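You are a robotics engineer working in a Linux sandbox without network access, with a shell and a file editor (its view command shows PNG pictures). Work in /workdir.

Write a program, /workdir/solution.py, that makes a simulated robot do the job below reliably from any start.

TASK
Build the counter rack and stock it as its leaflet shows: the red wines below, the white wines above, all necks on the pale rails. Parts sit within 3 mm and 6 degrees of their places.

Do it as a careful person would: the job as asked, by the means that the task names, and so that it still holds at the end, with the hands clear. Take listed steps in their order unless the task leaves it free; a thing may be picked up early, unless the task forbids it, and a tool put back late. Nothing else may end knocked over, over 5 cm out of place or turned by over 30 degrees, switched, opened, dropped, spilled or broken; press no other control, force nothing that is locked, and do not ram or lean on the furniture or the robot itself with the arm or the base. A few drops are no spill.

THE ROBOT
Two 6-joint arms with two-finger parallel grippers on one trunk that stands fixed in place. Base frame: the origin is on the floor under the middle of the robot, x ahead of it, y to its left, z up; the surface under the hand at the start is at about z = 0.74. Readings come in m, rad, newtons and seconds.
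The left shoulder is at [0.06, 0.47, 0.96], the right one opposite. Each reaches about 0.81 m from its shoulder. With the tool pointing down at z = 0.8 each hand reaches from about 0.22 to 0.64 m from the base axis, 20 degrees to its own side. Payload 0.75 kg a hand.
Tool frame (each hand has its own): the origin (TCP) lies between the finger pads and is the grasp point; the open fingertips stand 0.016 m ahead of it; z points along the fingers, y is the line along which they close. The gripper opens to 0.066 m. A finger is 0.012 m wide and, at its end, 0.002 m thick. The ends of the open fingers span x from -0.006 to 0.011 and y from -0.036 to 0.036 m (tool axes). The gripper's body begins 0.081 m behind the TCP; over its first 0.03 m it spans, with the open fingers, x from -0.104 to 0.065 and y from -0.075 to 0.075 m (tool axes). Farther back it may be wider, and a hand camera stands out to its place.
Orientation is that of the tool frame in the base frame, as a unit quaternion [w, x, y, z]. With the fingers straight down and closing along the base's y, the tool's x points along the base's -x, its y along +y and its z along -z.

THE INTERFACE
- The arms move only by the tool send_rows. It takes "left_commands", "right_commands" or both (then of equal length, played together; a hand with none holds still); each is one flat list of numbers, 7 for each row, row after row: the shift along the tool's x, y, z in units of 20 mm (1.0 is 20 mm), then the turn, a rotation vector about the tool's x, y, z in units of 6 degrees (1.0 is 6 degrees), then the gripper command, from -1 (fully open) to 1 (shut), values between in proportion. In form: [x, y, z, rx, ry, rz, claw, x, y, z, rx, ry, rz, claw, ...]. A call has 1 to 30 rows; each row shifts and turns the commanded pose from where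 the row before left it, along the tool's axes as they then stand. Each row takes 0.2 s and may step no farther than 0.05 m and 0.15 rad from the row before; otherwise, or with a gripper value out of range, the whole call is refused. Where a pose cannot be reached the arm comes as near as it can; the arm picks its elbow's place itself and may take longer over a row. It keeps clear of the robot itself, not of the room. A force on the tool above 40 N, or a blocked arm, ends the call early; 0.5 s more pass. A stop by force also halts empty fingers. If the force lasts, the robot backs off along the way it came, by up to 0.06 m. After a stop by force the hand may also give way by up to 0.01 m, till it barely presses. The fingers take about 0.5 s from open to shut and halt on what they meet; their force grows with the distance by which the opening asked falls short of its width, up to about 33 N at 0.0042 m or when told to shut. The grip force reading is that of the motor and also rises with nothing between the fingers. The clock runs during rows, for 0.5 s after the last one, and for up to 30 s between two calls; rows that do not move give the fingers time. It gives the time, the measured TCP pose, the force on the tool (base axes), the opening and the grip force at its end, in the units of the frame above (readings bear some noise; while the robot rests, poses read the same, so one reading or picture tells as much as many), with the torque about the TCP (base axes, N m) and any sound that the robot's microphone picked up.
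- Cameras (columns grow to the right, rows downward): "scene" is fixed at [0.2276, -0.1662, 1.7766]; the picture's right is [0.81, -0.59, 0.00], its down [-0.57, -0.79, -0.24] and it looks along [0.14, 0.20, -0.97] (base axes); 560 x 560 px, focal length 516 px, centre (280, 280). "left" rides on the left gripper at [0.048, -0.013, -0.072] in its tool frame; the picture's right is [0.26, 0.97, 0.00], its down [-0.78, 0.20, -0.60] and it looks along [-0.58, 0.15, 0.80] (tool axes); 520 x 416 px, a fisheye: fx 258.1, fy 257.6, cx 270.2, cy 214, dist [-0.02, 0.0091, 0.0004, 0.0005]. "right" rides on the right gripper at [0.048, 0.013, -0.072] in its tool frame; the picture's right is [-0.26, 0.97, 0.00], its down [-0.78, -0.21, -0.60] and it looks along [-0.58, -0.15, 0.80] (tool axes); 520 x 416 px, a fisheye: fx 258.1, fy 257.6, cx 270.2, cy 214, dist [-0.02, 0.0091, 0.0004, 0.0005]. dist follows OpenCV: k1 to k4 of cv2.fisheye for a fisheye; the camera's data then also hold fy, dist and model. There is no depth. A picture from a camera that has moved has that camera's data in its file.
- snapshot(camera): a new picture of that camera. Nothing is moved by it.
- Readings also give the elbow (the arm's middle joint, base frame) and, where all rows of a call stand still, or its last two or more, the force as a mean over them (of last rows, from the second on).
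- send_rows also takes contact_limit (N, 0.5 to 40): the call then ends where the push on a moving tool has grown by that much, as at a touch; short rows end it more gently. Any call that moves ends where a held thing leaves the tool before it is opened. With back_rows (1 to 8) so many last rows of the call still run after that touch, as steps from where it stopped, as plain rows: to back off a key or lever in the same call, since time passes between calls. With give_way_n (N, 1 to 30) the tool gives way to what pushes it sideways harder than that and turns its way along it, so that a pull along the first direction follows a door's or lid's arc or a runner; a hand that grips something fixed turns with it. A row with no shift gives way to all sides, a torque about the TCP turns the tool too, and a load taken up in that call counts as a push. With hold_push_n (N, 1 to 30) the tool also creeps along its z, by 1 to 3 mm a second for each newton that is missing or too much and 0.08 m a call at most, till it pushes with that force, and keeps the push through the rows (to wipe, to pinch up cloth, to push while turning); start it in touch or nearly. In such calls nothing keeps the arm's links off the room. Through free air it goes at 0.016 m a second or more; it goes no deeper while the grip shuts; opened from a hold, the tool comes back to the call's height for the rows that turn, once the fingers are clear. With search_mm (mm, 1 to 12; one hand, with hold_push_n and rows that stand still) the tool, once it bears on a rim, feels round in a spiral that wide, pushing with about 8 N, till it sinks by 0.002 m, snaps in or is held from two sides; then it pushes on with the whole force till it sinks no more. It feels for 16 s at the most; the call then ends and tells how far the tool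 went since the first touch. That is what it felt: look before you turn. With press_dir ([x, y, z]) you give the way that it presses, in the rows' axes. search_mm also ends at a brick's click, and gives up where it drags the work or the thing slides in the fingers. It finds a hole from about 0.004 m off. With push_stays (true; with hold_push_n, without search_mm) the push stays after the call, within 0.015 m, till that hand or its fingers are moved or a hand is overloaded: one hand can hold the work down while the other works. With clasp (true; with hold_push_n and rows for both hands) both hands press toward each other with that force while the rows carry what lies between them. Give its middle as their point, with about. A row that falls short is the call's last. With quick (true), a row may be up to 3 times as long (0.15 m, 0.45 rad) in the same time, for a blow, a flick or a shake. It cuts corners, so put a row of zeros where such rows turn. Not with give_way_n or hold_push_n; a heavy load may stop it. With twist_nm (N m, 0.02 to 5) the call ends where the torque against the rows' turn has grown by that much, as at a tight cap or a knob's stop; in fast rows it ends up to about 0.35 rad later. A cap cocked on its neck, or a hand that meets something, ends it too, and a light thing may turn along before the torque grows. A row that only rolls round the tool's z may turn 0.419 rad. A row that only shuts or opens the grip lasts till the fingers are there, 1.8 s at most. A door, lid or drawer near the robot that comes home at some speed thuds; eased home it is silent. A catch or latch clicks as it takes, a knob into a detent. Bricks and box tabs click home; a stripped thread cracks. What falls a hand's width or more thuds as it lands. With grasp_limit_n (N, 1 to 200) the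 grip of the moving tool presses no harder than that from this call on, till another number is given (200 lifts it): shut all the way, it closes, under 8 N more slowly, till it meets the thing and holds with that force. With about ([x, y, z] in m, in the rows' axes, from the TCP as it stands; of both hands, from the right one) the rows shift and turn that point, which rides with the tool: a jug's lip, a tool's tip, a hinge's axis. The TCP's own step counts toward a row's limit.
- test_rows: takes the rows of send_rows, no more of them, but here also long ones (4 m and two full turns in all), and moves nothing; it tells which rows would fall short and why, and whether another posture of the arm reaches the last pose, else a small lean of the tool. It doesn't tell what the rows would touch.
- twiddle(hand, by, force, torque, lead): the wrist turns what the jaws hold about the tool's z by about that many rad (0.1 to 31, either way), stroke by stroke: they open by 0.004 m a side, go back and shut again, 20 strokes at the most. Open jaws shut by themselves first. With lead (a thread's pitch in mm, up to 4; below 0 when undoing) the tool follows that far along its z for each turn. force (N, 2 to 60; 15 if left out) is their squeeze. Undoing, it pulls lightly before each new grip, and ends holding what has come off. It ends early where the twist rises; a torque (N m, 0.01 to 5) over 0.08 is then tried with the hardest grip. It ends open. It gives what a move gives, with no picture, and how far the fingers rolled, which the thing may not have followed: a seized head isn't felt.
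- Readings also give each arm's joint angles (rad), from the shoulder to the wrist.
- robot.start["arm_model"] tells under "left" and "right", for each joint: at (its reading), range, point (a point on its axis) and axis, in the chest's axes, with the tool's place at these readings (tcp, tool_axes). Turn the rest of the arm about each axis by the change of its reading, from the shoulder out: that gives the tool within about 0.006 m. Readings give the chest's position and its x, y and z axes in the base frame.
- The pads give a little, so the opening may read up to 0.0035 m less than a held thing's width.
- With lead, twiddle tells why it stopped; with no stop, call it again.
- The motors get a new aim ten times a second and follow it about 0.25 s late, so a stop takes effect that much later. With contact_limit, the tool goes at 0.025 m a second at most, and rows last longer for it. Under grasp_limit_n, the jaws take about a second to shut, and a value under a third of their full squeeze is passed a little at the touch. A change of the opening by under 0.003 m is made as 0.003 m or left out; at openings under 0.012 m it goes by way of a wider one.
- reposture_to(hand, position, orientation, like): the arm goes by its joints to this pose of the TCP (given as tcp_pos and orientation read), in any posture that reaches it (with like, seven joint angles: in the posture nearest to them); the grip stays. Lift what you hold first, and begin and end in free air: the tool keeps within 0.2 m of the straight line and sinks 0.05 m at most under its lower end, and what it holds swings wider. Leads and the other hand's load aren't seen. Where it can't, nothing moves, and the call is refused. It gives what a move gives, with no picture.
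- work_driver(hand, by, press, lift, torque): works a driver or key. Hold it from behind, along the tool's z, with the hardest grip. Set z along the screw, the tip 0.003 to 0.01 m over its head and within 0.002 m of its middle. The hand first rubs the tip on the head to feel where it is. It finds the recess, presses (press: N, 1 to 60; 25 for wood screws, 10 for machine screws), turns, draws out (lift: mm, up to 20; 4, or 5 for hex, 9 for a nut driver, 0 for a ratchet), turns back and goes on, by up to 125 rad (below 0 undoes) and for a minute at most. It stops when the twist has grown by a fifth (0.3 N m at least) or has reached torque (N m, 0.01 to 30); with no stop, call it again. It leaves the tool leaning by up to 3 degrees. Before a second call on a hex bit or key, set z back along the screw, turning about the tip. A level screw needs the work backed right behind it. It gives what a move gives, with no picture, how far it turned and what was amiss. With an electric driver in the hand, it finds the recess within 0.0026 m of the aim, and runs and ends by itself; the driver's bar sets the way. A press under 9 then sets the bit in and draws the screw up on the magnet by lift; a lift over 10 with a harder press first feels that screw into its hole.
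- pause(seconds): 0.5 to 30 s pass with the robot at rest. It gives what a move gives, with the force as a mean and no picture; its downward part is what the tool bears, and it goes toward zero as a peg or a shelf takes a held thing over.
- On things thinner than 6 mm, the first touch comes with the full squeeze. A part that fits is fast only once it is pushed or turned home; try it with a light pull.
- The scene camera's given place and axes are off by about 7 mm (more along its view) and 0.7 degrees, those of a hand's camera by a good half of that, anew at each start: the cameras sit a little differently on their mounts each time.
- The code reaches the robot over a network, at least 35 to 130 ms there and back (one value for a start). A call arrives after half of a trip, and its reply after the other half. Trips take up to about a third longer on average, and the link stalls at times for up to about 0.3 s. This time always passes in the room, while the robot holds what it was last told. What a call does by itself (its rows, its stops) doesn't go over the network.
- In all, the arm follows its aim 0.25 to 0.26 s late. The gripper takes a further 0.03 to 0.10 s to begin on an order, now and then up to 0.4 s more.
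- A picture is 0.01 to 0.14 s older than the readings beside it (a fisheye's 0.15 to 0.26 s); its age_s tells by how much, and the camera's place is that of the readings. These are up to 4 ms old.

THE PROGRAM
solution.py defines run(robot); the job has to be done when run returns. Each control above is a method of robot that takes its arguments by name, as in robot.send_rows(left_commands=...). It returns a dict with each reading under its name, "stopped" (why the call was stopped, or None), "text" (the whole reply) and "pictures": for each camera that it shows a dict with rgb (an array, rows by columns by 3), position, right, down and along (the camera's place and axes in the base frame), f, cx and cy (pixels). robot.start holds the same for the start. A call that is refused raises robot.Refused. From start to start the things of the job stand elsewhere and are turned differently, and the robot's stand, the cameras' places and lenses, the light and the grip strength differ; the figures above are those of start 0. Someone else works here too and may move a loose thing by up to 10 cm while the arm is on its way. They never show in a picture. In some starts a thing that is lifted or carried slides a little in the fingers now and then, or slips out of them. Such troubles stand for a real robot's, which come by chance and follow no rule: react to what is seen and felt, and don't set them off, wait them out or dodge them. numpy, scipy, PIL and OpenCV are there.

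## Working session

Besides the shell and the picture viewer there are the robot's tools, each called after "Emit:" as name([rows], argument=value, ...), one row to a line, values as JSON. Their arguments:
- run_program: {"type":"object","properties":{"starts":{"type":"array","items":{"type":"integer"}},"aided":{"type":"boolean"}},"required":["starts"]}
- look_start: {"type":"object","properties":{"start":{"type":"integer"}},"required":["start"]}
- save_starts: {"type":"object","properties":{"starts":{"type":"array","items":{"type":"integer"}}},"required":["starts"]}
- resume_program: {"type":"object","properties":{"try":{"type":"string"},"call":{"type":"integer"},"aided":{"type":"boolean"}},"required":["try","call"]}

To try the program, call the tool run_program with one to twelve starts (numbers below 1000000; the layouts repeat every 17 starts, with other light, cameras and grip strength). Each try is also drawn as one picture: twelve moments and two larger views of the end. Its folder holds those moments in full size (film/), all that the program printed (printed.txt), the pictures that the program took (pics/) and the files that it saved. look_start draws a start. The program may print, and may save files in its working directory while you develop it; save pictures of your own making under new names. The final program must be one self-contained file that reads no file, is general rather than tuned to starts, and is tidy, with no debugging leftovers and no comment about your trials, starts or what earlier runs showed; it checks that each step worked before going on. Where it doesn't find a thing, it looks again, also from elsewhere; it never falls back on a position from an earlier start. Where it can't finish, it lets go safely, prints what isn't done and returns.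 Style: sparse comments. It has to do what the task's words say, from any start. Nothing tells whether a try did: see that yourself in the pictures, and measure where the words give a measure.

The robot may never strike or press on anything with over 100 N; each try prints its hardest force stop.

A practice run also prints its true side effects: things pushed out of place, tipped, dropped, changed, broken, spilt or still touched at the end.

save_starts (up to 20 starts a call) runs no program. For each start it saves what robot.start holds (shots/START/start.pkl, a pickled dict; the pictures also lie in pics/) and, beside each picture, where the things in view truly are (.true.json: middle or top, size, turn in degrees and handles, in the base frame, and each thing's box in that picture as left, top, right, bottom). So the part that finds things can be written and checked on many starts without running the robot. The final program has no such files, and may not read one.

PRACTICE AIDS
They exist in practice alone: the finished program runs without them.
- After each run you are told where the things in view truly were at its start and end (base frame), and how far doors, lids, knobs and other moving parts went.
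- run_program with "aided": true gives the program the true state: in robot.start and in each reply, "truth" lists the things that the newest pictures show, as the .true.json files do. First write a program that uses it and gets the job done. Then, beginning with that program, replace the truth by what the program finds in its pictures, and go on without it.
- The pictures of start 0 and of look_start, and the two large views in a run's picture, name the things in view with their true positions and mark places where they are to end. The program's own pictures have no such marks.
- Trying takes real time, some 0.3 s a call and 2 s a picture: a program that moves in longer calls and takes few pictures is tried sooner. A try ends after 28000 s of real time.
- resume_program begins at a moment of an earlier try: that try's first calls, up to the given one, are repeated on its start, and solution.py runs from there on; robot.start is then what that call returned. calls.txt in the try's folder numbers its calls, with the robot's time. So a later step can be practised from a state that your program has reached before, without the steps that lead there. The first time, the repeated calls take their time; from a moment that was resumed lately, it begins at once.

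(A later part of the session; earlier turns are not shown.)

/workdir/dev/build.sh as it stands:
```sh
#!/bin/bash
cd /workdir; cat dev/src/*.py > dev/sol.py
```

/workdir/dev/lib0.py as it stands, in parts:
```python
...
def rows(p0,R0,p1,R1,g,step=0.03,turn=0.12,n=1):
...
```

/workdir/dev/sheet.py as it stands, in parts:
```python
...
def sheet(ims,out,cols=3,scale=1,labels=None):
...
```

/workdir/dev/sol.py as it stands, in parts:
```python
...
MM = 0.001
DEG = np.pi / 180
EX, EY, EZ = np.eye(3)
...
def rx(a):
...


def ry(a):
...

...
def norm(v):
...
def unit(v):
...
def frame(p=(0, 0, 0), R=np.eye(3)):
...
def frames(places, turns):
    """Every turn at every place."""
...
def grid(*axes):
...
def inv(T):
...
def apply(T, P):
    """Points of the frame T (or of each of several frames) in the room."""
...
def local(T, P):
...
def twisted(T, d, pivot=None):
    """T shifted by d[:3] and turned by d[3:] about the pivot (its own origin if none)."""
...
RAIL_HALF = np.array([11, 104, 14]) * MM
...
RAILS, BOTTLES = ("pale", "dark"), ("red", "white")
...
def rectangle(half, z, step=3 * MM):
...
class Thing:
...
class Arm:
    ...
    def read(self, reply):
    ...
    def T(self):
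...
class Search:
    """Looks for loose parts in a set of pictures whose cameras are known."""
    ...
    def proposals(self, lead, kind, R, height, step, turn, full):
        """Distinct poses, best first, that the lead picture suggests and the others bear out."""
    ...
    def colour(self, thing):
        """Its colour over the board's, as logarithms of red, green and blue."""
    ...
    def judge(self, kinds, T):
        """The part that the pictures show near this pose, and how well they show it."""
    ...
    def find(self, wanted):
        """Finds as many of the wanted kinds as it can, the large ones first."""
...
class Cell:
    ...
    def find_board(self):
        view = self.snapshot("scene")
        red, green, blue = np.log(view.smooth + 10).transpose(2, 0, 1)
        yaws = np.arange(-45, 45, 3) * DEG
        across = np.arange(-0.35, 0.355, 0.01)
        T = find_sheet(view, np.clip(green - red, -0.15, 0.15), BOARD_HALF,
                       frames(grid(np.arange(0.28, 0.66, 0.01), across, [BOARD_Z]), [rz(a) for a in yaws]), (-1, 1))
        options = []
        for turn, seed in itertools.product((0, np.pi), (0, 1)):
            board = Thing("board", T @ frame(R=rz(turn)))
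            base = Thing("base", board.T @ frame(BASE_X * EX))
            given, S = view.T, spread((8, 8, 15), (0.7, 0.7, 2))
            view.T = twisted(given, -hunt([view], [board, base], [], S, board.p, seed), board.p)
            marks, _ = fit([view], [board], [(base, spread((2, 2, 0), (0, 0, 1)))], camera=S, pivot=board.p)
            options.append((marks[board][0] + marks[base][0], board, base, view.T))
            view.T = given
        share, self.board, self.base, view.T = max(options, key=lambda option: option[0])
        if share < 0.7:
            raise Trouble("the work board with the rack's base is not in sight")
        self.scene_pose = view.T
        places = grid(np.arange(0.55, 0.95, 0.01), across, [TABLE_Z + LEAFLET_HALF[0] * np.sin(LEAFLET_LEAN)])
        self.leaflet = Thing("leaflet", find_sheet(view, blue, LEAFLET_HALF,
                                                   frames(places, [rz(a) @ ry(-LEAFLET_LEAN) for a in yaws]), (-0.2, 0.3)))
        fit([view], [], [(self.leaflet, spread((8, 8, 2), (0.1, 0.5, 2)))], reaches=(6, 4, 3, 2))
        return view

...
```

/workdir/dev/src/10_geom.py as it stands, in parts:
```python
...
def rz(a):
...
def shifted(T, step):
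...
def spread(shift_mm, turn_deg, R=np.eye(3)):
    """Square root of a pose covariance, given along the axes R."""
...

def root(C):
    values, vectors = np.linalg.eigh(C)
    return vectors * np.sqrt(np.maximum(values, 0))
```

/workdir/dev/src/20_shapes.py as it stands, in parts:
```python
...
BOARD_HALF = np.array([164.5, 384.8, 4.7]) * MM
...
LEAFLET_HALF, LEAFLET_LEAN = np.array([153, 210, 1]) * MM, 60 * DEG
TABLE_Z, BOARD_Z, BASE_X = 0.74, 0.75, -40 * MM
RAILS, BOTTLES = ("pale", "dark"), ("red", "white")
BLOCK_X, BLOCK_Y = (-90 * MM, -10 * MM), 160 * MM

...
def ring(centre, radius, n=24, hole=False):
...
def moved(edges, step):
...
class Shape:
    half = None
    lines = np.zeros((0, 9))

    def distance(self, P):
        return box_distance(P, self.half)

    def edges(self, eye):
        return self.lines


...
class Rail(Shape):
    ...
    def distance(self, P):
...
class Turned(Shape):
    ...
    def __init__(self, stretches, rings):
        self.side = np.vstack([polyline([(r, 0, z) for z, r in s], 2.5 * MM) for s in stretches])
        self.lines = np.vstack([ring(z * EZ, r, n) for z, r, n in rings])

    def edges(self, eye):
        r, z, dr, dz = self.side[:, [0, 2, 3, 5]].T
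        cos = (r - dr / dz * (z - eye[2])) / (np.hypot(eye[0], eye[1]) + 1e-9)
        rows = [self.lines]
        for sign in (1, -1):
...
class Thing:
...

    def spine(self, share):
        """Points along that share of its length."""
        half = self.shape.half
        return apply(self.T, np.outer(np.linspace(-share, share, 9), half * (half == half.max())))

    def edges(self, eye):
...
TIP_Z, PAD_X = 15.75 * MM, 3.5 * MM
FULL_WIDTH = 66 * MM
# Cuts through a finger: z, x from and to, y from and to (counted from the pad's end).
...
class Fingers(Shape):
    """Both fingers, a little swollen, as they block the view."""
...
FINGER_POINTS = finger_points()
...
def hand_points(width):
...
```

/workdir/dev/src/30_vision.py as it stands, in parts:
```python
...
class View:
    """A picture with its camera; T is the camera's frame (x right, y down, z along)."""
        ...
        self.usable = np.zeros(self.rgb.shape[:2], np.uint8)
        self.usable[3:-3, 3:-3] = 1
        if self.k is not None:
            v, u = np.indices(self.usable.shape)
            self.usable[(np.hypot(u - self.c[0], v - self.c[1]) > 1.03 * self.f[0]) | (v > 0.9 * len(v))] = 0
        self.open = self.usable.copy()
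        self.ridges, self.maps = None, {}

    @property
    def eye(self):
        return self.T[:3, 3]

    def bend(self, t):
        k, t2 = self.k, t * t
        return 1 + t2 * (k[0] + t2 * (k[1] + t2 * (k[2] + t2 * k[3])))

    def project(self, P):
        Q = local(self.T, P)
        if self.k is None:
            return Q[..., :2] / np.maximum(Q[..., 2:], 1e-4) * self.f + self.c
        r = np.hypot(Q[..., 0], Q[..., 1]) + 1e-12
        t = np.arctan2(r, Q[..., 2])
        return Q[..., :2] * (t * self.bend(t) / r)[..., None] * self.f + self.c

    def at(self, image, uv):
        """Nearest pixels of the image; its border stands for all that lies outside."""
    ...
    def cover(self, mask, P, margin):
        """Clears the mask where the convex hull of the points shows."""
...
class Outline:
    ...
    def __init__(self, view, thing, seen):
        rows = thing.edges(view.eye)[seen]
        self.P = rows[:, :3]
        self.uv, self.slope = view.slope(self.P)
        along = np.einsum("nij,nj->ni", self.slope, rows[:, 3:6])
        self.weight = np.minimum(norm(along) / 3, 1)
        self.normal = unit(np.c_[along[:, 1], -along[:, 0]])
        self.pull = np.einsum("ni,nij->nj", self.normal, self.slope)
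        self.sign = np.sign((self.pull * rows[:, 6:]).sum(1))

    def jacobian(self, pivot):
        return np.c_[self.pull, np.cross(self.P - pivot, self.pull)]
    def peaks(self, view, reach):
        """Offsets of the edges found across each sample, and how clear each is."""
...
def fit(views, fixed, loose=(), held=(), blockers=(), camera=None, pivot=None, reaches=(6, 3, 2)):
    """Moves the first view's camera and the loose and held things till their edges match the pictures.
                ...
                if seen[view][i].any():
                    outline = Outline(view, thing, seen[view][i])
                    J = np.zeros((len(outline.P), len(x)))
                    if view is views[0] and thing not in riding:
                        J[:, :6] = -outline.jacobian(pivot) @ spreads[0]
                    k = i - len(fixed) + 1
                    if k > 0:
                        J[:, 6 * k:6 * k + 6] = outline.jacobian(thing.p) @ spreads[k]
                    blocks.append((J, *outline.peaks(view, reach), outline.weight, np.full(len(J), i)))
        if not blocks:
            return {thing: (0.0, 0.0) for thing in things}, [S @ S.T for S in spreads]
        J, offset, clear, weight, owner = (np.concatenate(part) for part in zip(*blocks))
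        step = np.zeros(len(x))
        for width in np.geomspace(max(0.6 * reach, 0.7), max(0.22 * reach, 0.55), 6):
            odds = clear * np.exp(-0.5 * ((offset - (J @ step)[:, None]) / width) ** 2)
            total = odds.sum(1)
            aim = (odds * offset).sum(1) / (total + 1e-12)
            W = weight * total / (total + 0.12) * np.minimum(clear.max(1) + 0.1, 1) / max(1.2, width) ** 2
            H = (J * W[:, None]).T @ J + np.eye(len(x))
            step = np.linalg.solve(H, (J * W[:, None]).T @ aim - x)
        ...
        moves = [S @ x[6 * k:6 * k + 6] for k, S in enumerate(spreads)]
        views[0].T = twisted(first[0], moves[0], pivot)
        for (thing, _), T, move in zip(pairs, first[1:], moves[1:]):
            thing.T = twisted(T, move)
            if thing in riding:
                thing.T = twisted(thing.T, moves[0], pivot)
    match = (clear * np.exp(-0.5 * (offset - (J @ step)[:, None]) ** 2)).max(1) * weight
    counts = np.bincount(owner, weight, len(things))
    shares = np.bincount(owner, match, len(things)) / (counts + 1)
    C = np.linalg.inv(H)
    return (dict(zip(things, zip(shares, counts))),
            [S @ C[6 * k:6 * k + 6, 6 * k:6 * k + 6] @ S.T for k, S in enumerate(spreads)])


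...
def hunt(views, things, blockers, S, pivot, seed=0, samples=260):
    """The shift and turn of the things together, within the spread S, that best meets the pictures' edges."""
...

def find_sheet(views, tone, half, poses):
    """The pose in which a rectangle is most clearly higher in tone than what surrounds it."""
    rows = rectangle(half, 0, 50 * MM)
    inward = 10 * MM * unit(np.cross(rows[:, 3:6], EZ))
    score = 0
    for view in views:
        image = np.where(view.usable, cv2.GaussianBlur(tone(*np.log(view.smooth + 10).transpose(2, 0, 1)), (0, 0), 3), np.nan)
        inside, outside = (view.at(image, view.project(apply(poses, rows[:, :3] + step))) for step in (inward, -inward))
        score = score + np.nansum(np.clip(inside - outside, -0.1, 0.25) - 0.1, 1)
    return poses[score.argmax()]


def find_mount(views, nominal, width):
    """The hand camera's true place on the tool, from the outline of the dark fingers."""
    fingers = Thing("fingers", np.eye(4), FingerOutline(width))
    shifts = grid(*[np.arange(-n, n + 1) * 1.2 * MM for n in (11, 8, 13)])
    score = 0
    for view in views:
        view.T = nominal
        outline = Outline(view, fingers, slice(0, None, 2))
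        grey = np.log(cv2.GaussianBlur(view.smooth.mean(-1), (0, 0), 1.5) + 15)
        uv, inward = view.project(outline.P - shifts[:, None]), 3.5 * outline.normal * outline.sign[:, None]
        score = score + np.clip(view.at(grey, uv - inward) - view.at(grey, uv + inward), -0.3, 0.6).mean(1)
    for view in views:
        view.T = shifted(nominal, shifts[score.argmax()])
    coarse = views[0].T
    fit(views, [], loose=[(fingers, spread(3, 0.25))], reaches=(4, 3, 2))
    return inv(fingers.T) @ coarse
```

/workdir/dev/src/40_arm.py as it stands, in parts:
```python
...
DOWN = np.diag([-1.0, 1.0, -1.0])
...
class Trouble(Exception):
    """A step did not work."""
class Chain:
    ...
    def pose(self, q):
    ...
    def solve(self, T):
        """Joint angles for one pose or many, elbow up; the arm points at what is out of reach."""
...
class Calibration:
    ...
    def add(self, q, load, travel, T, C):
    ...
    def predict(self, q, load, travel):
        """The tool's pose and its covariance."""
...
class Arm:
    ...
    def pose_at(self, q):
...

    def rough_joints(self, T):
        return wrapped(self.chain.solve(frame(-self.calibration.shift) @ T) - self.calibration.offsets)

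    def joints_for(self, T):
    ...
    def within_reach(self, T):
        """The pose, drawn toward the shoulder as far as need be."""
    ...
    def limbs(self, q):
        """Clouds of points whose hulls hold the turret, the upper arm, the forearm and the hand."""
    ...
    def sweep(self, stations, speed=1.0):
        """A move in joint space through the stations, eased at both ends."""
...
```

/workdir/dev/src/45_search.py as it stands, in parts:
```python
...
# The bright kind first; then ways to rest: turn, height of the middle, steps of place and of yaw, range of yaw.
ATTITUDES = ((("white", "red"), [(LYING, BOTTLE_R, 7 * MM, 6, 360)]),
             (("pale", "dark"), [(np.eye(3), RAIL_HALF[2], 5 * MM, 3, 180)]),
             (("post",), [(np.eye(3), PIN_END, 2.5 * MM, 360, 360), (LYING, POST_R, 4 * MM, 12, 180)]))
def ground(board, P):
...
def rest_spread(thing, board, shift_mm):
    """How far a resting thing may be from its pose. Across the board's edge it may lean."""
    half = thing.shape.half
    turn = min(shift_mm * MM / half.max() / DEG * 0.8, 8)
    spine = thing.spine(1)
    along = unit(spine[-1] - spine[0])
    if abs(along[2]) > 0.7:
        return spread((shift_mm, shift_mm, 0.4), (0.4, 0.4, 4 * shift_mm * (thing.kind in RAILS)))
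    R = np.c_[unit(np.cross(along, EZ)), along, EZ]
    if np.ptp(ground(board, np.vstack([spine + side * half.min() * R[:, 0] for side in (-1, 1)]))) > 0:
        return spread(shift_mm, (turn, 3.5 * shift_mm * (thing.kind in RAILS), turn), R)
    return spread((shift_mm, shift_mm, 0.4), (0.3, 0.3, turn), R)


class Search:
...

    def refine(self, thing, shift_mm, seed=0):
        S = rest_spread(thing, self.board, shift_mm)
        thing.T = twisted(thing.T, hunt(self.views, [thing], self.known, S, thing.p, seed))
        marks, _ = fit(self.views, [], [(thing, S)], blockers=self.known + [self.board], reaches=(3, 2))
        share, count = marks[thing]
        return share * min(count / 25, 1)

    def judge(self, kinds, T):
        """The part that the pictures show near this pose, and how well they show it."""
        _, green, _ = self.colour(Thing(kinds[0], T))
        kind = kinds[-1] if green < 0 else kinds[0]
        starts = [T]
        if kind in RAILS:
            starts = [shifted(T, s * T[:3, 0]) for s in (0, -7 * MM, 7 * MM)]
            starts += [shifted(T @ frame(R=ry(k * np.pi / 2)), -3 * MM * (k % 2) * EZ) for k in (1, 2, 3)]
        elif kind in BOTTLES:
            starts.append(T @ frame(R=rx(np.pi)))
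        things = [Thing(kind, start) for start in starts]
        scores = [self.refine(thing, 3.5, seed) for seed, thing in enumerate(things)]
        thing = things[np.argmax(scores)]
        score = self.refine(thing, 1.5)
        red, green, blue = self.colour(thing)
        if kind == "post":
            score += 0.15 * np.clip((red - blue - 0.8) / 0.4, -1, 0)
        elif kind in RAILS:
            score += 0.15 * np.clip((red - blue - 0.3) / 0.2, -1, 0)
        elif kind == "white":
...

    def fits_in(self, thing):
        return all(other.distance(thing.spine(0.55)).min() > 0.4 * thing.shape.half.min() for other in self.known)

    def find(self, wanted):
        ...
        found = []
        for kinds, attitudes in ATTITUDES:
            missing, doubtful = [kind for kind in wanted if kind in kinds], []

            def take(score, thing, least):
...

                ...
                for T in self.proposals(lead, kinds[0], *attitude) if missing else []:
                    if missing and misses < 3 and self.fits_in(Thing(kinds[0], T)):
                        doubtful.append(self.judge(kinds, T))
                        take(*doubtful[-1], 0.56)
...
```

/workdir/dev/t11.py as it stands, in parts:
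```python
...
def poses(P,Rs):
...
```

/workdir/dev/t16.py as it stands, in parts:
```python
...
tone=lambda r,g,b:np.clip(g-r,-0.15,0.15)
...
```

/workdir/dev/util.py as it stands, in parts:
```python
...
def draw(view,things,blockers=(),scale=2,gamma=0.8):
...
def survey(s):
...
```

View /workdir/v/a.png

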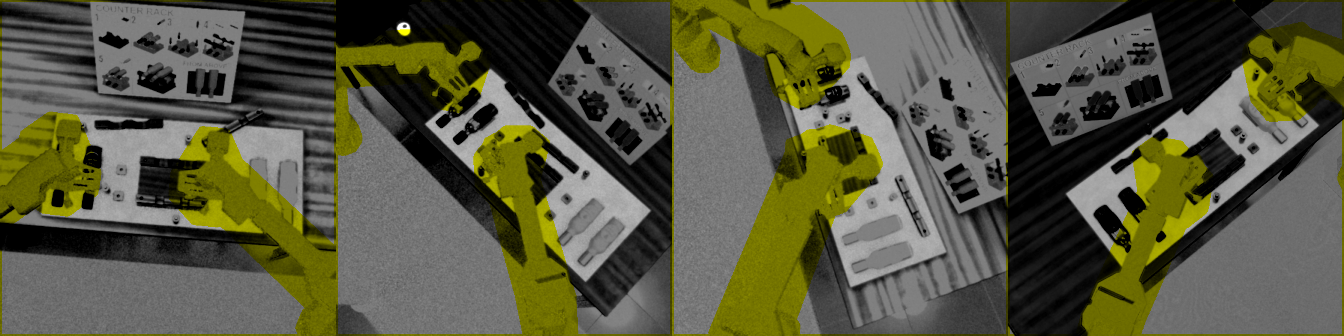

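```bash
cd /workdir/dev && sed -i 's/np.nansum(np.clip(inside - outside, -0.1, 0.25) - 0.1, 1)/np.nansum(np.clip(inside - outside, -0.2, 0.3), 1)/' src/30_vision.py && ./build.sh; sed -i 's/^tone=.*/tone=lambda r,g,b:3*np.clip(g-r-np.percentile(cv2.blur(g-r,(7,7)),97),-0.13,-0.03)/' t16.py; python t16.py
```

```text
10 [   1. -180.    0.] [   5. -172.   -1.] 0.6
16 [ 1. 30.  0.] [ 5. 26.  0.] 0.7
101 [-14. -75.   0.] [-18. -71.   1.] 0.6
114 [ -9. -20.   0.] [-13. -28.   0.] 0.6
127 [-9. 25.  0.] [-5. 21.  0.] 0.6
[10.186 27.767  1.104] [ 0.5614 -2.8947  0.2105] [11.6004 26.5421  0.5913] [-0.2008 -2.6696 -0.0351]
```

```bash
cd /workdir/dev && python - <<'E'
p='src/30_vision.py';s=open(p).read()
a=s.index("def find_sheet");b=s.index("def find_mount")
s=s[:a]+'''def felt_tone(red, green, blue):
    return 3 * np.clip(green - red - np.percentile(cv2.blur(green - red, (7, 7)), 97) + 0.1, -0.03, 0.07)


def paper_tone(red, green, blue):
    return blue


def find_sheet(views, tone, half, poses, filled=0.0):
    """The pose in which a rectangle is most clearly higher in tone than what surrounds it."""
    rim = rectangle(half, 0, 50 * MM)
    inward = 10 * MM * unit(np.cross(rim[:, 3:6], EZ))
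    face = grid(np.linspace(-0.8, 0.8, 5), np.linspace(-0.92, 0.92, 13), [0]) * half
    score = 0
    for view in views:
        image = np.where(view.usable, cv2.GaussianBlur(tone(*np.log(view.smooth + 10).transpose(2, 0, 1)), (0, 0), 3), np.nan)
        inside, outside, middle = (view.at(image, view.project(apply(poses, P)))
                                   for P in (rim[:, :3] + inward, rim[:, :3] - inward, face))
        score = score + np.nansum(np.clip(inside - outside, -0.2, 0.3), 1) + filled * np.nansum(middle, 1)
    return poses[score.argmax()]


'''+s[b:]
open(p,'w').write(s)
E
./build.sh; sed -i 's/^tone=.*/tone=felt_tone/; s/DEG\]))$/DEG]),0.7)/' t16.py; python t16.py
```

```text
8 [-9. 10.  0.] [-13.  10.   3.] 1.1
10 [  1. -90.   0.] [  9. -66.   1.] 1.1
16 [-14.  30.   6.] [ 7. 24.  1.] 1.2
102 [ 6. 40. -3.] [-4.  8.  1.] 1.2
[10.0858 16.6962  1.6727] [-0.4912 -0.7895  0.2105] [11.4202 13.1123  0.6862] [ 0.1921 -0.4298  0.0526]
```

```bash
cd /workdir/dev && python - <<'E'
p='src/10_geom.py';s=open(p).read()
s=s.replace('''def root(C):''','''def levered(S, lever):
    """The spread of a pose that lies by the lever away from where S holds."""
    return np.r_[S[:3] + np.cross(S[3:].T, lever).T, S[3:]]


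def root(C):''')
open(p,'w').write(s)

p='src/20_shapes.py';s=open(p).read()
s=s.replace('''    def spine(self, share):
        """Points along that share of its length."""
        half = self.shape.half
        return apply(self.T, np.outer(np.linspace(-share, share, 9), half * (half == half.max())))
''','''    @property
    def axis(self):
        return self.T[:3, self.shape.half.argmax()]

    def spine(self, share):
        """Points along that share of its length."""
        return self.p + np.outer(np.linspace(-share, share, 9), self.axis * self.shape.half.max())
''')
s=s.replace('''        self.lines = np.vstack([ring(z * EZ, r, n) for z, r, n in rings])
''','''        self.lines = np.vstack([ring(z * EZ, r, n) for z, r, n in rings])

    @property
    def skin(self):
        return np.vstack([self.lines[:, :3]] + [self.side[::3, :3] @ rz(a) for a in np.arange(12) * np.pi / 6])
''')
s=s.replace('''    lines = np.zeros((0, 9))

''','''    lines = np.zeros((0, 9))

    @property
    def skin(self):
        return self.lines[::2, :3]

''')
open(p,'w').write(s)

p='src/30_vision.py';s=open(p).read()
s=s.replace('''        self.sign = np.sign((self.pull * rows[:, 6:]).sum(1))
''','''        self.sign = np.sign((self.pull * rows[:, 6:]).sum(1))
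        self.across = np.abs(unit(rows[:, 3:6]) @ thing.axis) < 0.93
''')
s=s.replace("blocks.append((J, *outline.peaks(view, reach), outline.weight, np.full(len(J), i)))","blocks.append((J, *outline.peaks(view, reach), outline.weight, outline.across, np.full(len(J), i)))")
s=s.replace("J, offset, clear, weight, owner = (np","J, offset, clear, weight, across, owner = (np")
s=s.replace('''    shares = np.bincount(owner, match, len(things)) / (counts + 1)
''','''    shares = np.minimum(np.bincount(owner, match, len(things)) / (counts + 1),
                        (np.bincount(owner, match * across, len(things)) + 3) / (np.bincount(owner, weight * across, len(things)) + 3) + 0.1)
''')
open(p,'w').write(s)

p='src/45_search.py';s=open(p).read()
s=s.replace('''    spine = thing.spine(1)
    along = unit(spine[-1] - spine[0])
    if abs(along[2]) > 0.7:
        return spread((shift_mm, shift_mm, 0.4), (0.4, 0.4, 4 * shift_mm * (thing.kind in RAILS)))
    R = np.c_[unit(np.cross(along, EZ)), along, EZ]
    if np.ptp(ground(board, np.vstack([spine + side * half.min() * R[:, 0] for side in (-1, 1)]))) > 0:
        return spread(shift_mm, (turn, 3.5 * shift_mm * (thing.kind in RAILS), turn), R)
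    return spread((shift_mm, shift_mm, 0.4), (0.3, 0.3, turn), R)
''','''    if abs(thing.axis[2]) > 0.7:
        return spread((shift_mm, shift_mm, 0.4), (0.4, 0.4, 4 * shift_mm * (thing.kind in RAILS)))
    R = np.c_[unit(np.cross(thing.axis, EZ)), thing.axis, EZ]
    if np.ptp(ground(board, np.vstack([thing.spine(1) + side * half.min() * R[:, 0] for side in (-1, 1)]))) > 0:
        return spread((shift_mm, shift_mm, 0.4 * shift_mm), (turn, 3.5 * shift_mm * (thing.kind in RAILS), turn), R)
    return spread((shift_mm, shift_mm, 0.4), (0.3, 0.3, turn), R)
''')
s=s.replace('''    def refine(self, thing, shift_mm, seed=0):
        S = rest_spread(thing, self.board, shift_mm)
''','''    def lower(self, thing):
        """Brings the thing to rest on what lies under it."""
        for _ in range(2):
            P = apply(thing.T, thing.shape.skin)
            thing.T = shifted(thing.T, -min(self.board.distance(P).min(), P[:, 2].min() - TABLE_Z) * EZ)

    def refine(self, thing, shift_mm, seed=0):
        S = rest_spread(thing, self.board, shift_mm)
''')
s=s.replace('''        score = self.refine(thing, 1.5)
''','''        for shift_mm in (2, 1):
            self.lower(thing)
            score = self.refine(thing, shift_mm)
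''')
open(p,'w').write(s)
E
./build.sh; (python t13.py all 17 18 19 20 21 22 23 24 25 > /tmp/a.txt &  python t13.py all 26 27 28 29 30 31 32 33 > /tmp/b.txt; wait; cat /tmp/a.txt /tmp/b.txt)
```

```text
17 11s 10 10 judged 11 lowest 0.57 false 0.22 err 2.2 []
18 64s 9 10 judged 87 lowest 0.54 false 0.49 err 2.5 []
19 9s 10 10 judged 10 lowest 0.60 false 0.00 err 2.5 []
20 9s 10 10 judged 10 lowest 0.68 false 0.00 err 2.0 []
21 8s 10 10 judged 11 lowest 0.57 false 0.09 err 2.3 []
22 24s 10 10 judged 69 lowest 0.54 false 0.56 err 4.7 [('WRONG', 'white', array([0.657, 0.009, 0.765]), 'dark', array([ 134., -109.,    1.]), array([-1.,  0., -0.]), [np.float64(0.56)])]
23 7s 10 10 judged 12 lowest 0.61 false 0.15 err 1.2 []
24 6s 10 10 judged 11 lowest 0.58 false 0.44 err 2.4 []
25 22s 10 10 judged 66 lowest 0.50 false 0.35 err 1.6 []
26 19s 10 10 judged 19 lowest 0.62 false 0.37 err 1.2 []
27 10s 10 10 judged 11 lowest 0.70 false 0.09 err 1.2 []
28 16s 10 10 judged 17 lowest 0.58 false 0.42 err 5.0 []
29 10s 10 10 judged 11 lowest 0.65 false 0.26 err 1.1 []
30 11s 10 10 judged 12 lowest 0.69 false 0.17 err 1.7 []
31 9s 10 10 judged 10 lowest 0.62 false 0.00 err 3.7 []
32 10s 10 10 judged 11 lowest 0.63 false 0.43 err 2.0 []
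33 12s 10 10 judged 14 lowest 0.57 false 0.47 err 3.6 []
```

```bash
cd /workdir/dev && cat > t18.py <<'E'
from util import *
views,(board,base,leaf),tt=survey(18)
pale=[t for t in tt if t.kind=='pale'][0];print(pale.T)
S=Search(views,board,[base,leaf]+[t for t in tt if t is not pale])
for sg in (1,-1):
    t=Thing('pale',pale.T@frame(R=ry(0 if sg==1 else np.pi)));print(S.refine(t,2),t.p,S.colour(t))
    if sg==1: t1=t
sc,t=S.judge(RAILS,frame(pale.p+[0,0,0.003],rz(-6*DEG)));print(sc,t.T)
for lead in views:
    print([ (T[:2,3].round(3).tolist()) for T in S.proposals(lead,'pale',np.eye(3),RAIL_HALF[2],5*MM,3,180)[:3]])
ims=[]
for v in views:
    uv=v.project(pale.p)
    if v.at(v.usable,uv):
        im=draw(v,[t1,leaf],scale=2);im=np.pad(im,((200,200),(250,250),(0,0)));u,w=(uv*2).astype(int);ims.append(im[w:w+400,u:u+500])
sheet(ims,'/workdir/v/a.png',3,0.8)
E
python t18.py
```

```text
[[ 0.      0.1045  0.9945  0.659 ]
 [-0.      0.9945 -0.1045 -0.201 ]
 [-1.      0.      0.      0.751 ]
 [ 0.      0.      0.      1.    ]]
0.5201328684032451 [ 0.6593 -0.2019  0.7514] [ 0.2754  0.1245 -0.131 ]
0.4778350533835358 [ 0.6592 -0.202   0.7513] [ 0.2721  0.1221 -0.1376]
0.5240961615063799 [[ 0.0193  0.0985  0.995   0.6592]
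 [-0.0016  0.9951 -0.0985 -0.2019]
 [-0.9998  0.0003  0.0194  0.7516]
 [ 0.      0.      0.      1.    ]]
[[0.63, -0.205], [0.28, -0.085], [0.28, -0.2]]
[[0.285, -0.005], [0.26, 0.205], [0.26, -0.045]]
[[0.63, -0.205], [0.28, -0.085], [0.65, -0.2]]
[[0.64, -0.145], [0.66, -0.145], [0.625, -0.09]]
[[0.64, -0.145], [0.66, -0.145], [0.62, -0.125]]
[[0.26, -0.235], [0.28, -0.195], [0.26, -0.36]]
[[0.63, -0.205], [0.28, -0.085], [0.28, -0.2]]
[[0.63, -0.205], [0.65, -0.205]]
[[0.63, -0.205], [0.65, -0.205]]
```

View /workdir/v/a.png

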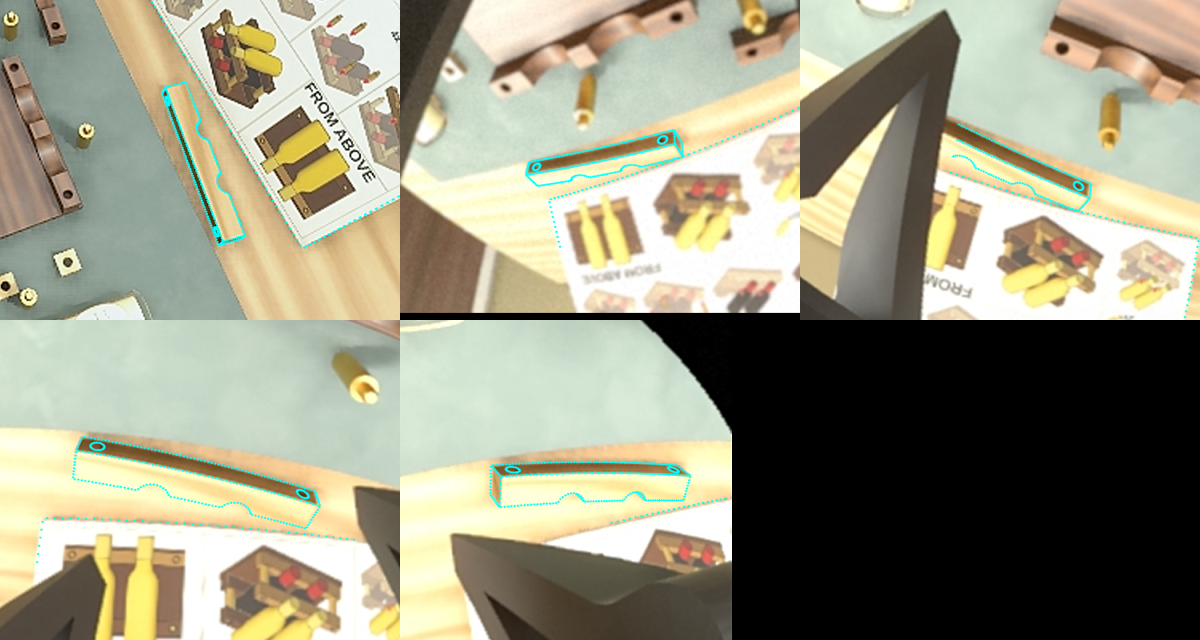

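```bash
cd /workdir/dev && python - <<'E'
p='src/45_search.py';s=open(p).read()
a=s.index("        starts = [T]\n");b=s.index("        for shift_mm in (2, 1):")
s=s[:a]+'''        starts = [T]
        if kind in RAILS:
            starts = [shifted(T @ frame(R=ry(k * np.pi / 2)), s * T[:3, 0] - 3 * MM * (k % 2) * EZ)
                      for k in (0, 1, 3, 2) for s in (0, -8 * MM, 8 * MM)][:10]
        elif kind in BOTTLES:
            starts.append(T @ frame(R=rx(np.pi)))
        options = []
        for seed, start in enumerate(starts):
            thing = Thing(kind, start)
            options.append((self.refine(thing, 3.5, seed), thing))
            if seed in (2, 6) and not 0.25 < max(score for score, _ in options) < 0.6:
                break
        _, thing = max(options, key=lambda option: option[0])
'''+s[b:]
s=s.replace('''            missing, doubtful = [kind for kind in wanted if kind in kinds], []
''','''            missing, doubtful, tried = [kind for kind in wanted if kind in kinds], [], []
''')
s=s.replace('''                    if missing and misses < 3 and self.fits_in(Thing(kinds[0], T)):
''','''                    new = all(norm(T[:3, 3] - other[:3, 3]) > 6 * MM for other in tried)
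                    if missing and new and misses < 3 and self.fits_in(Thing(kinds[0], T)):
                        tried.append(T)
''')
open(p,'w').write(s)
E
./build.sh; (python t13.py all 18 23 24 > /tmp/a.txt &  python t13.py all 25 28 32 33 > /tmp/b.txt; wait; cat /tmp/a.txt /tmp/b.txt)
```

```text
18 53s 9 10 judged 73 lowest 0.54 false 0.49 err 2.5 []
23 11s 10 10 judged 12 lowest 0.61 false 0.16 err 1.3 []
24 10s 10 10 judged 11 lowest 0.58 false 0.44 err 2.4 []
25 36s 10 10 judged 62 lowest 0.50 false 0.35 err 1.5 []
28 14s 10 10 judged 17 lowest 0.58 false 0.42 err 5.0 []
32 10s 10 10 judged 11 lowest 0.63 false 0.44 err 2.0 []
33 13s 10 10 judged 14 lowest 0.57 false 0.47 err 3.6 []
```

```bash
cd /workdir/dev && cat > t18.py <<'E'
from util import *
s=int(sys.argv[1])
views,(board,base,leaf),tt=survey(s)
S=Search(views,board,[base,leaf])
j=S.judge
def judge(k,T):
    t0=time.time();r=j(k,T);near=min(tt,key=lambda t:norm(t.p-r[1].p))
    L.append(f"{k[0][0]}{T[:2,3].round(2).tolist()}>{r[1].kind} {r[0]:.2f} {near.kind if norm(near.p-r[1].p)<0.03 else ''}{'!' if norm(near.p-r[1].p)<0.006 else ''}");return r
S.judge=judge;L=[]
found=S.find([t.kind for t in tt]);print([(t.kind) for t in found]);print('; '.join(l for l in L if l.split(' ')[-1]))
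print(len(L))
E
python t18.py 18 & python t18.py 25; wait
```

```text
['white', 'white', 'red', 'red', 'pale', 'dark', 'post', 'post', 'post', 'post']
w[0.38, -0.25]>white 0.77 white!; w[0.38, -0.35]>white 0.69 white!; w[0.56, -0.23]>white 0.21 pale; w[0.4, 0.32]>red 0.35 red; w[0.38, 0.24]>red 0.73 red!; w[0.38, 0.33]>red 0.64 red!; p[0.56, -0.24]>pale 0.74 pale!; p[0.56, 0.13]>dark 0.77 dark!; p[0.55, -0.09]>post 0.75 post!; p[0.5, -0.15]>post 0.79 post!; p[0.44, -0.41]>post 0.74 post!; p[0.61, 0.01]>post 0.50 post!; p[0.65, 0.02]>post 0.24 post; p[0.62, 0.02]>post 0.49 post!
62
['red', 'white', 'white', 'red', 'dark', 'post', 'post', 'post', 'post']
w[0.42, 0.15]>red 0.76 red!; w[0.42, -0.34]>white 0.63 white!; w[0.42, -0.44]>white 0.59 white!; w[0.42, 0.24]>red 0.75 red!; p[0.56, 0.12]>dark 0.73 dark!; p[0.63, -0.2]>dark 0.42 pale!; p[0.65, -0.2]>dark 0.42 pale!; p[0.5, 0.04]>post 0.75 post!; p[0.39, -0.29]>post 0.61 post!; p[0.53, -0.13]>post 0.75 post!; p[0.39, 0.29]>post 0.54 post!; p[0.39, 0.27]>post 0.49 post; p[0.65, -0.21]>post 0.32 pale; p[0.67, -0.17]>post 0.34 pale; p[0.67, -0.18]>post 0.08 pale; p[0.63, -0.2]>post 0.19 pale
73
```

```bash
cd /workdir/dev && python - <<'E'
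p='src/45_search.py';s=open(p).read()
a=s.index("    def judge");b=s.index("    def fits_in")
s=s[:a]+'''    def named(self, kinds, T):
        return Thing(kinds[-1] if self.colour(Thing(kinds[0], T))[1] < 0 else kinds[0], T)

    def judge(self, kinds, T):
        """The part that the pictures show near this pose, and how well they show it."""
        starts = [T]
        if kinds == RAILS:
            starts = [shifted(T @ frame(R=ry(k * np.pi / 2)), s * T[:3, 0] - 3 * MM * (k % 2) * EZ)
                      for k in (0, 1, 3, 2) for s in (0, -8 * MM, 8 * MM)][:10]
        elif kinds == BOTTLES:
            starts.append(T @ frame(R=rx(np.pi)))
        options = []
        for seed, start in enumerate(starts):
            thing = self.named(kinds, start)
            options.append((self.refine(thing, 3.5, seed), thing.T))
            if seed in (2, 6) and not 0.25 < max(score for score, _ in options) < 0.6:
                break
        thing = self.named(kinds, max(options, key=lambda option: option[0])[1])
        for shift_mm in (2, 1):
            self.lower(thing)
            score = self.refine(thing, shift_mm)
        red, green, blue = self.colour(thing)
        if thing.kind == "post":
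            score += 0.15 * np.clip((red - blue - 0.8) / 0.4, -1, 0)
        elif thing.kind in RAILS:
            score += 0.15 * np.clip((red - blue - 0.3) / 0.2, -1, 0)
        elif thing.kind == "white":
            score += 0.12 + 0.2 * np.clip((0.2 - red + blue) / 0.2, -1, 0)
        return score, thing

'''+s[b:]
s=s.replace('''ATTITUDES = ((("white", "red"), [''','''ATTITUDES = ((BOTTLES, [''').replace('''(("pale", "dark"), [(np''','''(RAILS, [(np''')
open(p,'w').write(s)
p='src/20_shapes.py';s=open(p).read()
s=s.replace('("pale", "dark"), ("red", "white")','("pale", "dark"), ("white", "red")')
open(p,'w').write(s)
E
./build.sh; python t13.py all 18 & python t13.py all 24 23; wait
```

```text
24 9s 10 10 judged 10 lowest 0.58 false 0.00 err 2.4 []
23 12s 10 10 judged 12 lowest 0.61 false 0.16 err 1.3 []
18 40s 10 10 judged 79 lowest 0.52 false 0.49 err 2.5 []
```

```bash
cd /workdir/dev && cat > src/50_cell.py <<'E'


# ---------------------------------------------------------------- what stands where

KIT = ["red", "red", "white", "white", "pale", "dark"] + ["post"] * 4
# Where a hand looks from: x and y (to its own side) from the board's middle, its turn and its tilt.
STATIONS = ((-0.1, 0.1, -40, -5), (0.06, 0.12, -30, 20), (0.08, 0.32, 0, 15), (-0.05, 0.33, -15, -10))
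YAWS = np.arange(-45, 45, 3) * DEG


class Cell:
    """The robot's picture of the work place. Its frame is tied to the work board."""

    def __init__(self, robot):
        self.robot = robot
        self.arms = [Arm(robot, "left"), Arm(robot, "right")]
        self.board = self.base = self.leaflet = self.scene_pose = None
        self.parts, self.seated = [], []
        self.surveys = 0

    @property
    def standing(self):
        held = [arm.held for arm in self.arms]
        return [thing for thing in [self.board, self.base, self.leaflet] + self.parts if thing and thing not in held]

    def snapshot(self, camera):
        return View(self.robot.snapshot(camera=camera)["pictures"][camera])

    def without_arms(self, view):
        for arm in self.arms:
            for P in arm.limbs(arm.q):
                view.cover(view.usable, P, 4)
        return view

    @staticmethod
    def without_fingers(view, arm):
        for side in (1, -1):
            view.cover(view.usable, apply(view.T @ inv(arm.mount), (FINGER_POINTS + arm.width / 2 * EY) * (1, side, 1)), 3)
        return view

    def park(self, arm):
        turn = rz(0.8 * arm.side)
        q = arm.chain.solve(frame(arm.chain.shoulder + turn @ (0.27, 0, 0.08), turn @ DOWN))
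        if np.abs(arm.q - q).max() > 0.1:
            if self.parts:
                self.route(arm, arm.pose_at(q))
            else:
                arm.sweep([q])

    def clearance(self, P, ignore=None):
        """How far each point is from the parts, and from the board, the table and the robot's platform."""
        below = np.minimum(P[..., 2] - TABLE_Z, np.maximum(P[..., 0] - PLATFORM[0], P[..., 2] - PLATFORM[1]))
        around = np.ones(P.shape[:-1])
        for thing in self.standing:
            if thing is not ignore:
                near = (np.abs(local(thing.T, P)) < thing.shape.half + 40 * MM).all(-1)
                if near.any():
                    gaps = below if thing is self.board else around
                    gaps[near] = np.minimum(gaps[near], thing.distance(P[near]) - 5 * MM * (thing is self.leaflet))
        return around, below

    def route(self, arm, goal):
        """Takes the hand to the pose by the lowest clear way."""
        start, last = arm.T, arm.joints_for(goal)
        P = hand_points(max(arm.width, arm.opening))[::2]
        if arm.held:
            P = np.vstack([P, apply(arm.hold, arm.held.shape.skin[::3])])
        options = []
        for height in min(start[2, 3], goal[2, 3]) + np.arange(0, 0.28, 0.025):
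            stations = [arm.joints_for(arm.within_reach(shifted(T, (height - T[2, 3]) * EZ)))
                        for T in (start, goal) if height > T[2, 3] + 5 * MM] + [last]
            path = np.vstack([np.linspace(a, b, int(np.abs(b - a).max() / 0.04) + 2) for a, b in zip([arm.q] + stations, stations)])
            points = apply(np.array([arm.rough_pose(q) for q in path]), P)
            gaps = np.minimum(*self.clearance(points)).min(1)
            wanted = np.min([gaps[end] - 2 * MM + 0.3 * norm(points - points[end]).max(1) for end in (0, -1)], 0)
            options.append(((gaps - np.minimum(wanted, 25 * MM)).min(), stations))
            if options[-1][0] >= 0:
                break
        spare, stations = max(options, key=lambda option: option[0])
        if spare < -15 * MM:
            raise Trouble("no clear way for the %s arm" % arm.name)
        arm.sweep(stations)

    def slack_of(self, thing):
        if thing is self.base:
            return spread((0.5, 0.5, 0.1), (0.02, 0.02, 0.2))
        if thing is self.leaflet:
            return spread((2, 2, 1), (0.1, 0.4, 0.5))
        return rest_spread(thing, self.board, 0.5 if thing in self.seated else 1.2)

    def register(self, arm, view, q, travel, focus=None, doubt=None, slip=1.0):
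        """Fits a hand's picture to the things, and learns from it where they and the tool are.

        The thing in focus may be off by the spread doubt; slip scales how far a held thing may have moved.
        Gives each thing's share of matched edges and their number.
        """
        T, C = arm.calibration.predict(q, arm.load, travel)
        pivot, standing = T[:3, 3], self.standing
        trials = []
        for seed, widen in enumerate((1.0, 1.5, 2.5, 4.0)):
            copies = {thing: Thing(thing.kind, thing.T) for thing in standing}
            fingers = Thing("fingers", T, Fingers(arm.width))
            riding = [(fingers, np.zeros((6, 6)))]
            if arm.held:
                held = Thing(arm.held.kind, T @ arm.hold)
                S = spread((0.8, 0.25, 0.8), (0.6, 1.2, 0.6), T[:3, :3]) * slip * widen ** 1.5
                riding.append((held, levered(S, held.p - apply(T, PAD))))
            riders = [thing for thing, _ in riding]
            view.T, S = T @ arm.mount, 1.4 * widen * root(C)
            for scale in (1, 0.3) if norm(S[:3]).max() > 8 * MM else (1,):
                back = -hunt([view], list(copies.values()), riders, scale * S, pivot, seed)
                for thing in riders + [view]:
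                    thing.T = twisted(thing.T, back, pivot)
            loose = [(copies[thing], doubt * widen if thing is focus else self.slack_of(thing)) for thing in standing[1:]]
            for thing, S_thing in [pair for pair in loose if pair[0] is copies.get(focus)] + riding[1:]:
                others = [other for other in riders + list(copies.values()) if other is not thing]
                thing.T = twisted(thing.T, hunt([view], [thing], others, S_thing, thing.p, seed))
            marks, covariances = fit([view], [copies[self.board]], loose, riding, camera=S, pivot=pivot, reaches=(5, 3, 2))
            if arm.held:
                copies[arm.held] = held
            marks = {thing: marks[copy] for thing, copy in copies.items()}
            shares, counts = np.array([marks[thing] for thing in standing]).T
            grades = [shares @ counts / (counts.sum() + 10)] + [marks[thing][0] for thing in (focus, arm.held) if thing]
            trials.append((sum(grades) - 0.02 * seed, min(grades), marks, copies, view.T, covariances[0]))
            if min(grades) > 0.5:
                break
        _, grade, marks, copies, view.T, C = max(trials, key=lambda trial: trial[0])
        shares, counts = np.array([marks[thing] for thing in standing]).T
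        if shares @ counts < 0.22 * (counts.sum() + 30):
            return None
        tool = view.T @ inv(arm.mount)
        arm.calibration.add(q, arm.load, travel, tool, C)
        for thing, copy in copies.items():
            if marks[thing][0] > 0.3:
                thing.T = copy.T
                if thing is arm.held:
                    arm.hold = inv(tool) @ copy.T
        return marks

    def look(self, arm, focus=None, doubt=None, slip=1.0):
        marks = self.register(arm, self.snapshot(arm.name), arm.q, arm.travel, focus, doubt, slip)
        if marks is None:
            raise Trouble("the %s hand's picture does not match the work place" % arm.name)
        return marks

    def find_board(self):
        pictures = self.robot.start["pictures"]
        views = [self.without_arms(View(pictures["scene"]))]
        views += [self.without_fingers(View(pictures[arm.name]), arm) for arm in self.arms]
        for arm in self.arms:
            self.park(arm)
        views += [self.without_arms(self.snapshot("scene"))] * 2
        places = grid(np.arange(0.28, 0.66, 0.015), np.arange(-0.35, 0.355, 0.015), [BOARD_Z])
        T = find_sheet(views, felt_tone, BOARD_HALF, frames(places, [rz(a) for a in YAWS]), 0.5)
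        near = frames(grid(*[np.arange(-48, 49, 4) * MM] * 2, [0]), [rz(a) for a in np.arange(-6, 7) * DEG])
        seen = find_sheet([views[0], views[-1]], felt_tone, BOARD_HALF, T @ near)
        self.board = Thing("board", frame((T[:3, 3] + seen[:3, 3]) / 2, seen[:3, :3]))
        self.base = Thing("base", self.board.T @ frame(BASE_X * EX))
        self.scene_pose = self.board.T @ inv(seen) @ views[0].T

    def overview(self):
        """The scene camera's picture, if it can be matched to the board."""
        view = self.without_arms(self.snapshot("scene"))
        fixed, pivot = [self.board, self.base], self.board.p
        S = spread((8, 8, 15), (0.7, 0.7, 2))
        options = []
        for seed in range(4):
            view.T = self.scene_pose
            view.T = twisted(view.T, -hunt([view], fixed, self.parts, S * (0.2, 1, 1, 2)[seed], pivot, seed), pivot)
            marks, _ = fit([view], fixed, blockers=self.parts, camera=S, pivot=pivot)
            options.append((sum(share * min(count / 60, 1) for share, count in marks.values()), view.T))
        grade, view.T = max(options, key=lambda option: option[0])
        if grade < 0.8:
            return []
        self.scene_pose = view.T
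        return [view]

    def tour(self, arm):
        """The hand's pictures of its side of the board; each survey looks from other places."""
        rng = np.random.default_rng(self.surveys)
        shots = []
        for station in STATIONS:
            x, y, turn, tilt = station + min(self.surveys, 1) * rng.uniform(-1, 1, 4) * (0.04, 0.04, 25, 6)
            T = arm.within_reach(frame(self.board.p + (x, arm.side * y, 0.23), rz(arm.side * turn * DEG) @ ry(-tilt * DEG) @ DOWN))
            if self.parts:
                self.route(arm, T)
            else:
                arm.sweep([arm.joints_for(T)])
            shots.append((self.snapshot(arm.name), arm.q, arm.travel))
        if not arm.calibration.records:
            arm.mount = find_mount([view for view, _, _ in shots], arm.mount, arm.width)
        views = []
        for shot in shots + shots:
            if shot[0] not in views and self.register(arm, *shot):
                views.append(shot[0])
        self.park(arm)
        return [self.without_fingers(view, arm) for view in views]

    def survey(self):
        """Checks every known part and searches for the missing ones. Gives the kinds still missing."""
        for arm in self.arms:
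            self.park(arm)
        views = [view for arm in self.arms for view in self.tour(arm)]
        self.surveys += 1
        if not views:
            raise Trouble("the work board with the rack's base is not in sight")
        views = self.overview() + views
        if not self.leaflet:
            places = grid(np.arange(0.55, 0.95, 0.01), np.arange(-0.35, 0.355, 0.015), [TABLE_Z + LEAFLET_HALF[0] * np.sin(LEAFLET_LEAN)])
            self.leaflet = Thing("leaflet", find_sheet(views, paper_tone, LEAFLET_HALF, frames(places, [rz(a) @ ry(-LEAFLET_LEAN) for a in YAWS[5:-4]])))
            S = spread((8, 8, 2), (0.1, 0.5, 2))
            self.leaflet.T = twisted(self.leaflet.T, hunt(views, [self.leaflet], [], S, self.leaflet.p))
            fit(views, [], [(self.leaflet, S)])
        marks, _ = fit(views, self.standing[:3], [(part, rest_spread(part, self.board, 1.5)) for part in self.parts])
        self.parts = [part for part in self.parts if marks[part][0] > 0.35
                      or part in self.seated and (marks[part][0] > 0.15 or marks[part][1] < 40)]
        self.seated = [part for part in self.seated if part in self.parts]
        missing = list(KIT)
        for part in self.parts:
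            missing.remove(part.kind)
        for part in Search(views, self.board, self.standing[1:]).find(missing):
            self.parts.append(part)
            missing.remove(part.kind)
        return missing
E
python - <<'E'
p='/workdir/dev/src/20_shapes.py';s=open(p).read()
s=s.replace('''BLOCK_X, BLOCK_Y =''','''PLATFORM = (0.2, 0.835)  # front and top of the robot's own stand
BLOCK_X, BLOCK_Y =''')
s=s.replace('''FULL_WIDTH = 66 * MM''','''PAD = np.array([PAD_X, 0, 8 * MM])
FULL_WIDTH = 66 * MM''')
open(p,'w').write(s)
p='/workdir/dev/src/40_arm.py';s=open(p).read()
s=s.replace('''    def rough_joints(self, T):''','''    def rough_pose(self, q):
        return shifted(self.chain.pose(q + self.calibration.offsets), self.calibration.shift)

    def rough_joints(self, T):''')
open(p,'w').write(s)
E
cat > t19.py <<'E'
from util import *
views,(board,base,leaf),tt=survey(17)
ims=[]
for v in views[1:]:
    for b in tt:
        if b.kind in BOTTLES and norm(b.p-v.eye)<0.33 and v.at(v.usable,v.project(b.p)):
            u,w=(v.project(b.p)*2).astype(int);im=np.pad(draw(v,[],gamma=0.6),((200,200),(250,250),(0,0)));ims.append(im[w:w+400,u:u+500]);break
sheet(ims[:6],'/workdir/v/a.png',3,0.9)
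E
./build.sh; python t19.py
```

```text
(no output)
```

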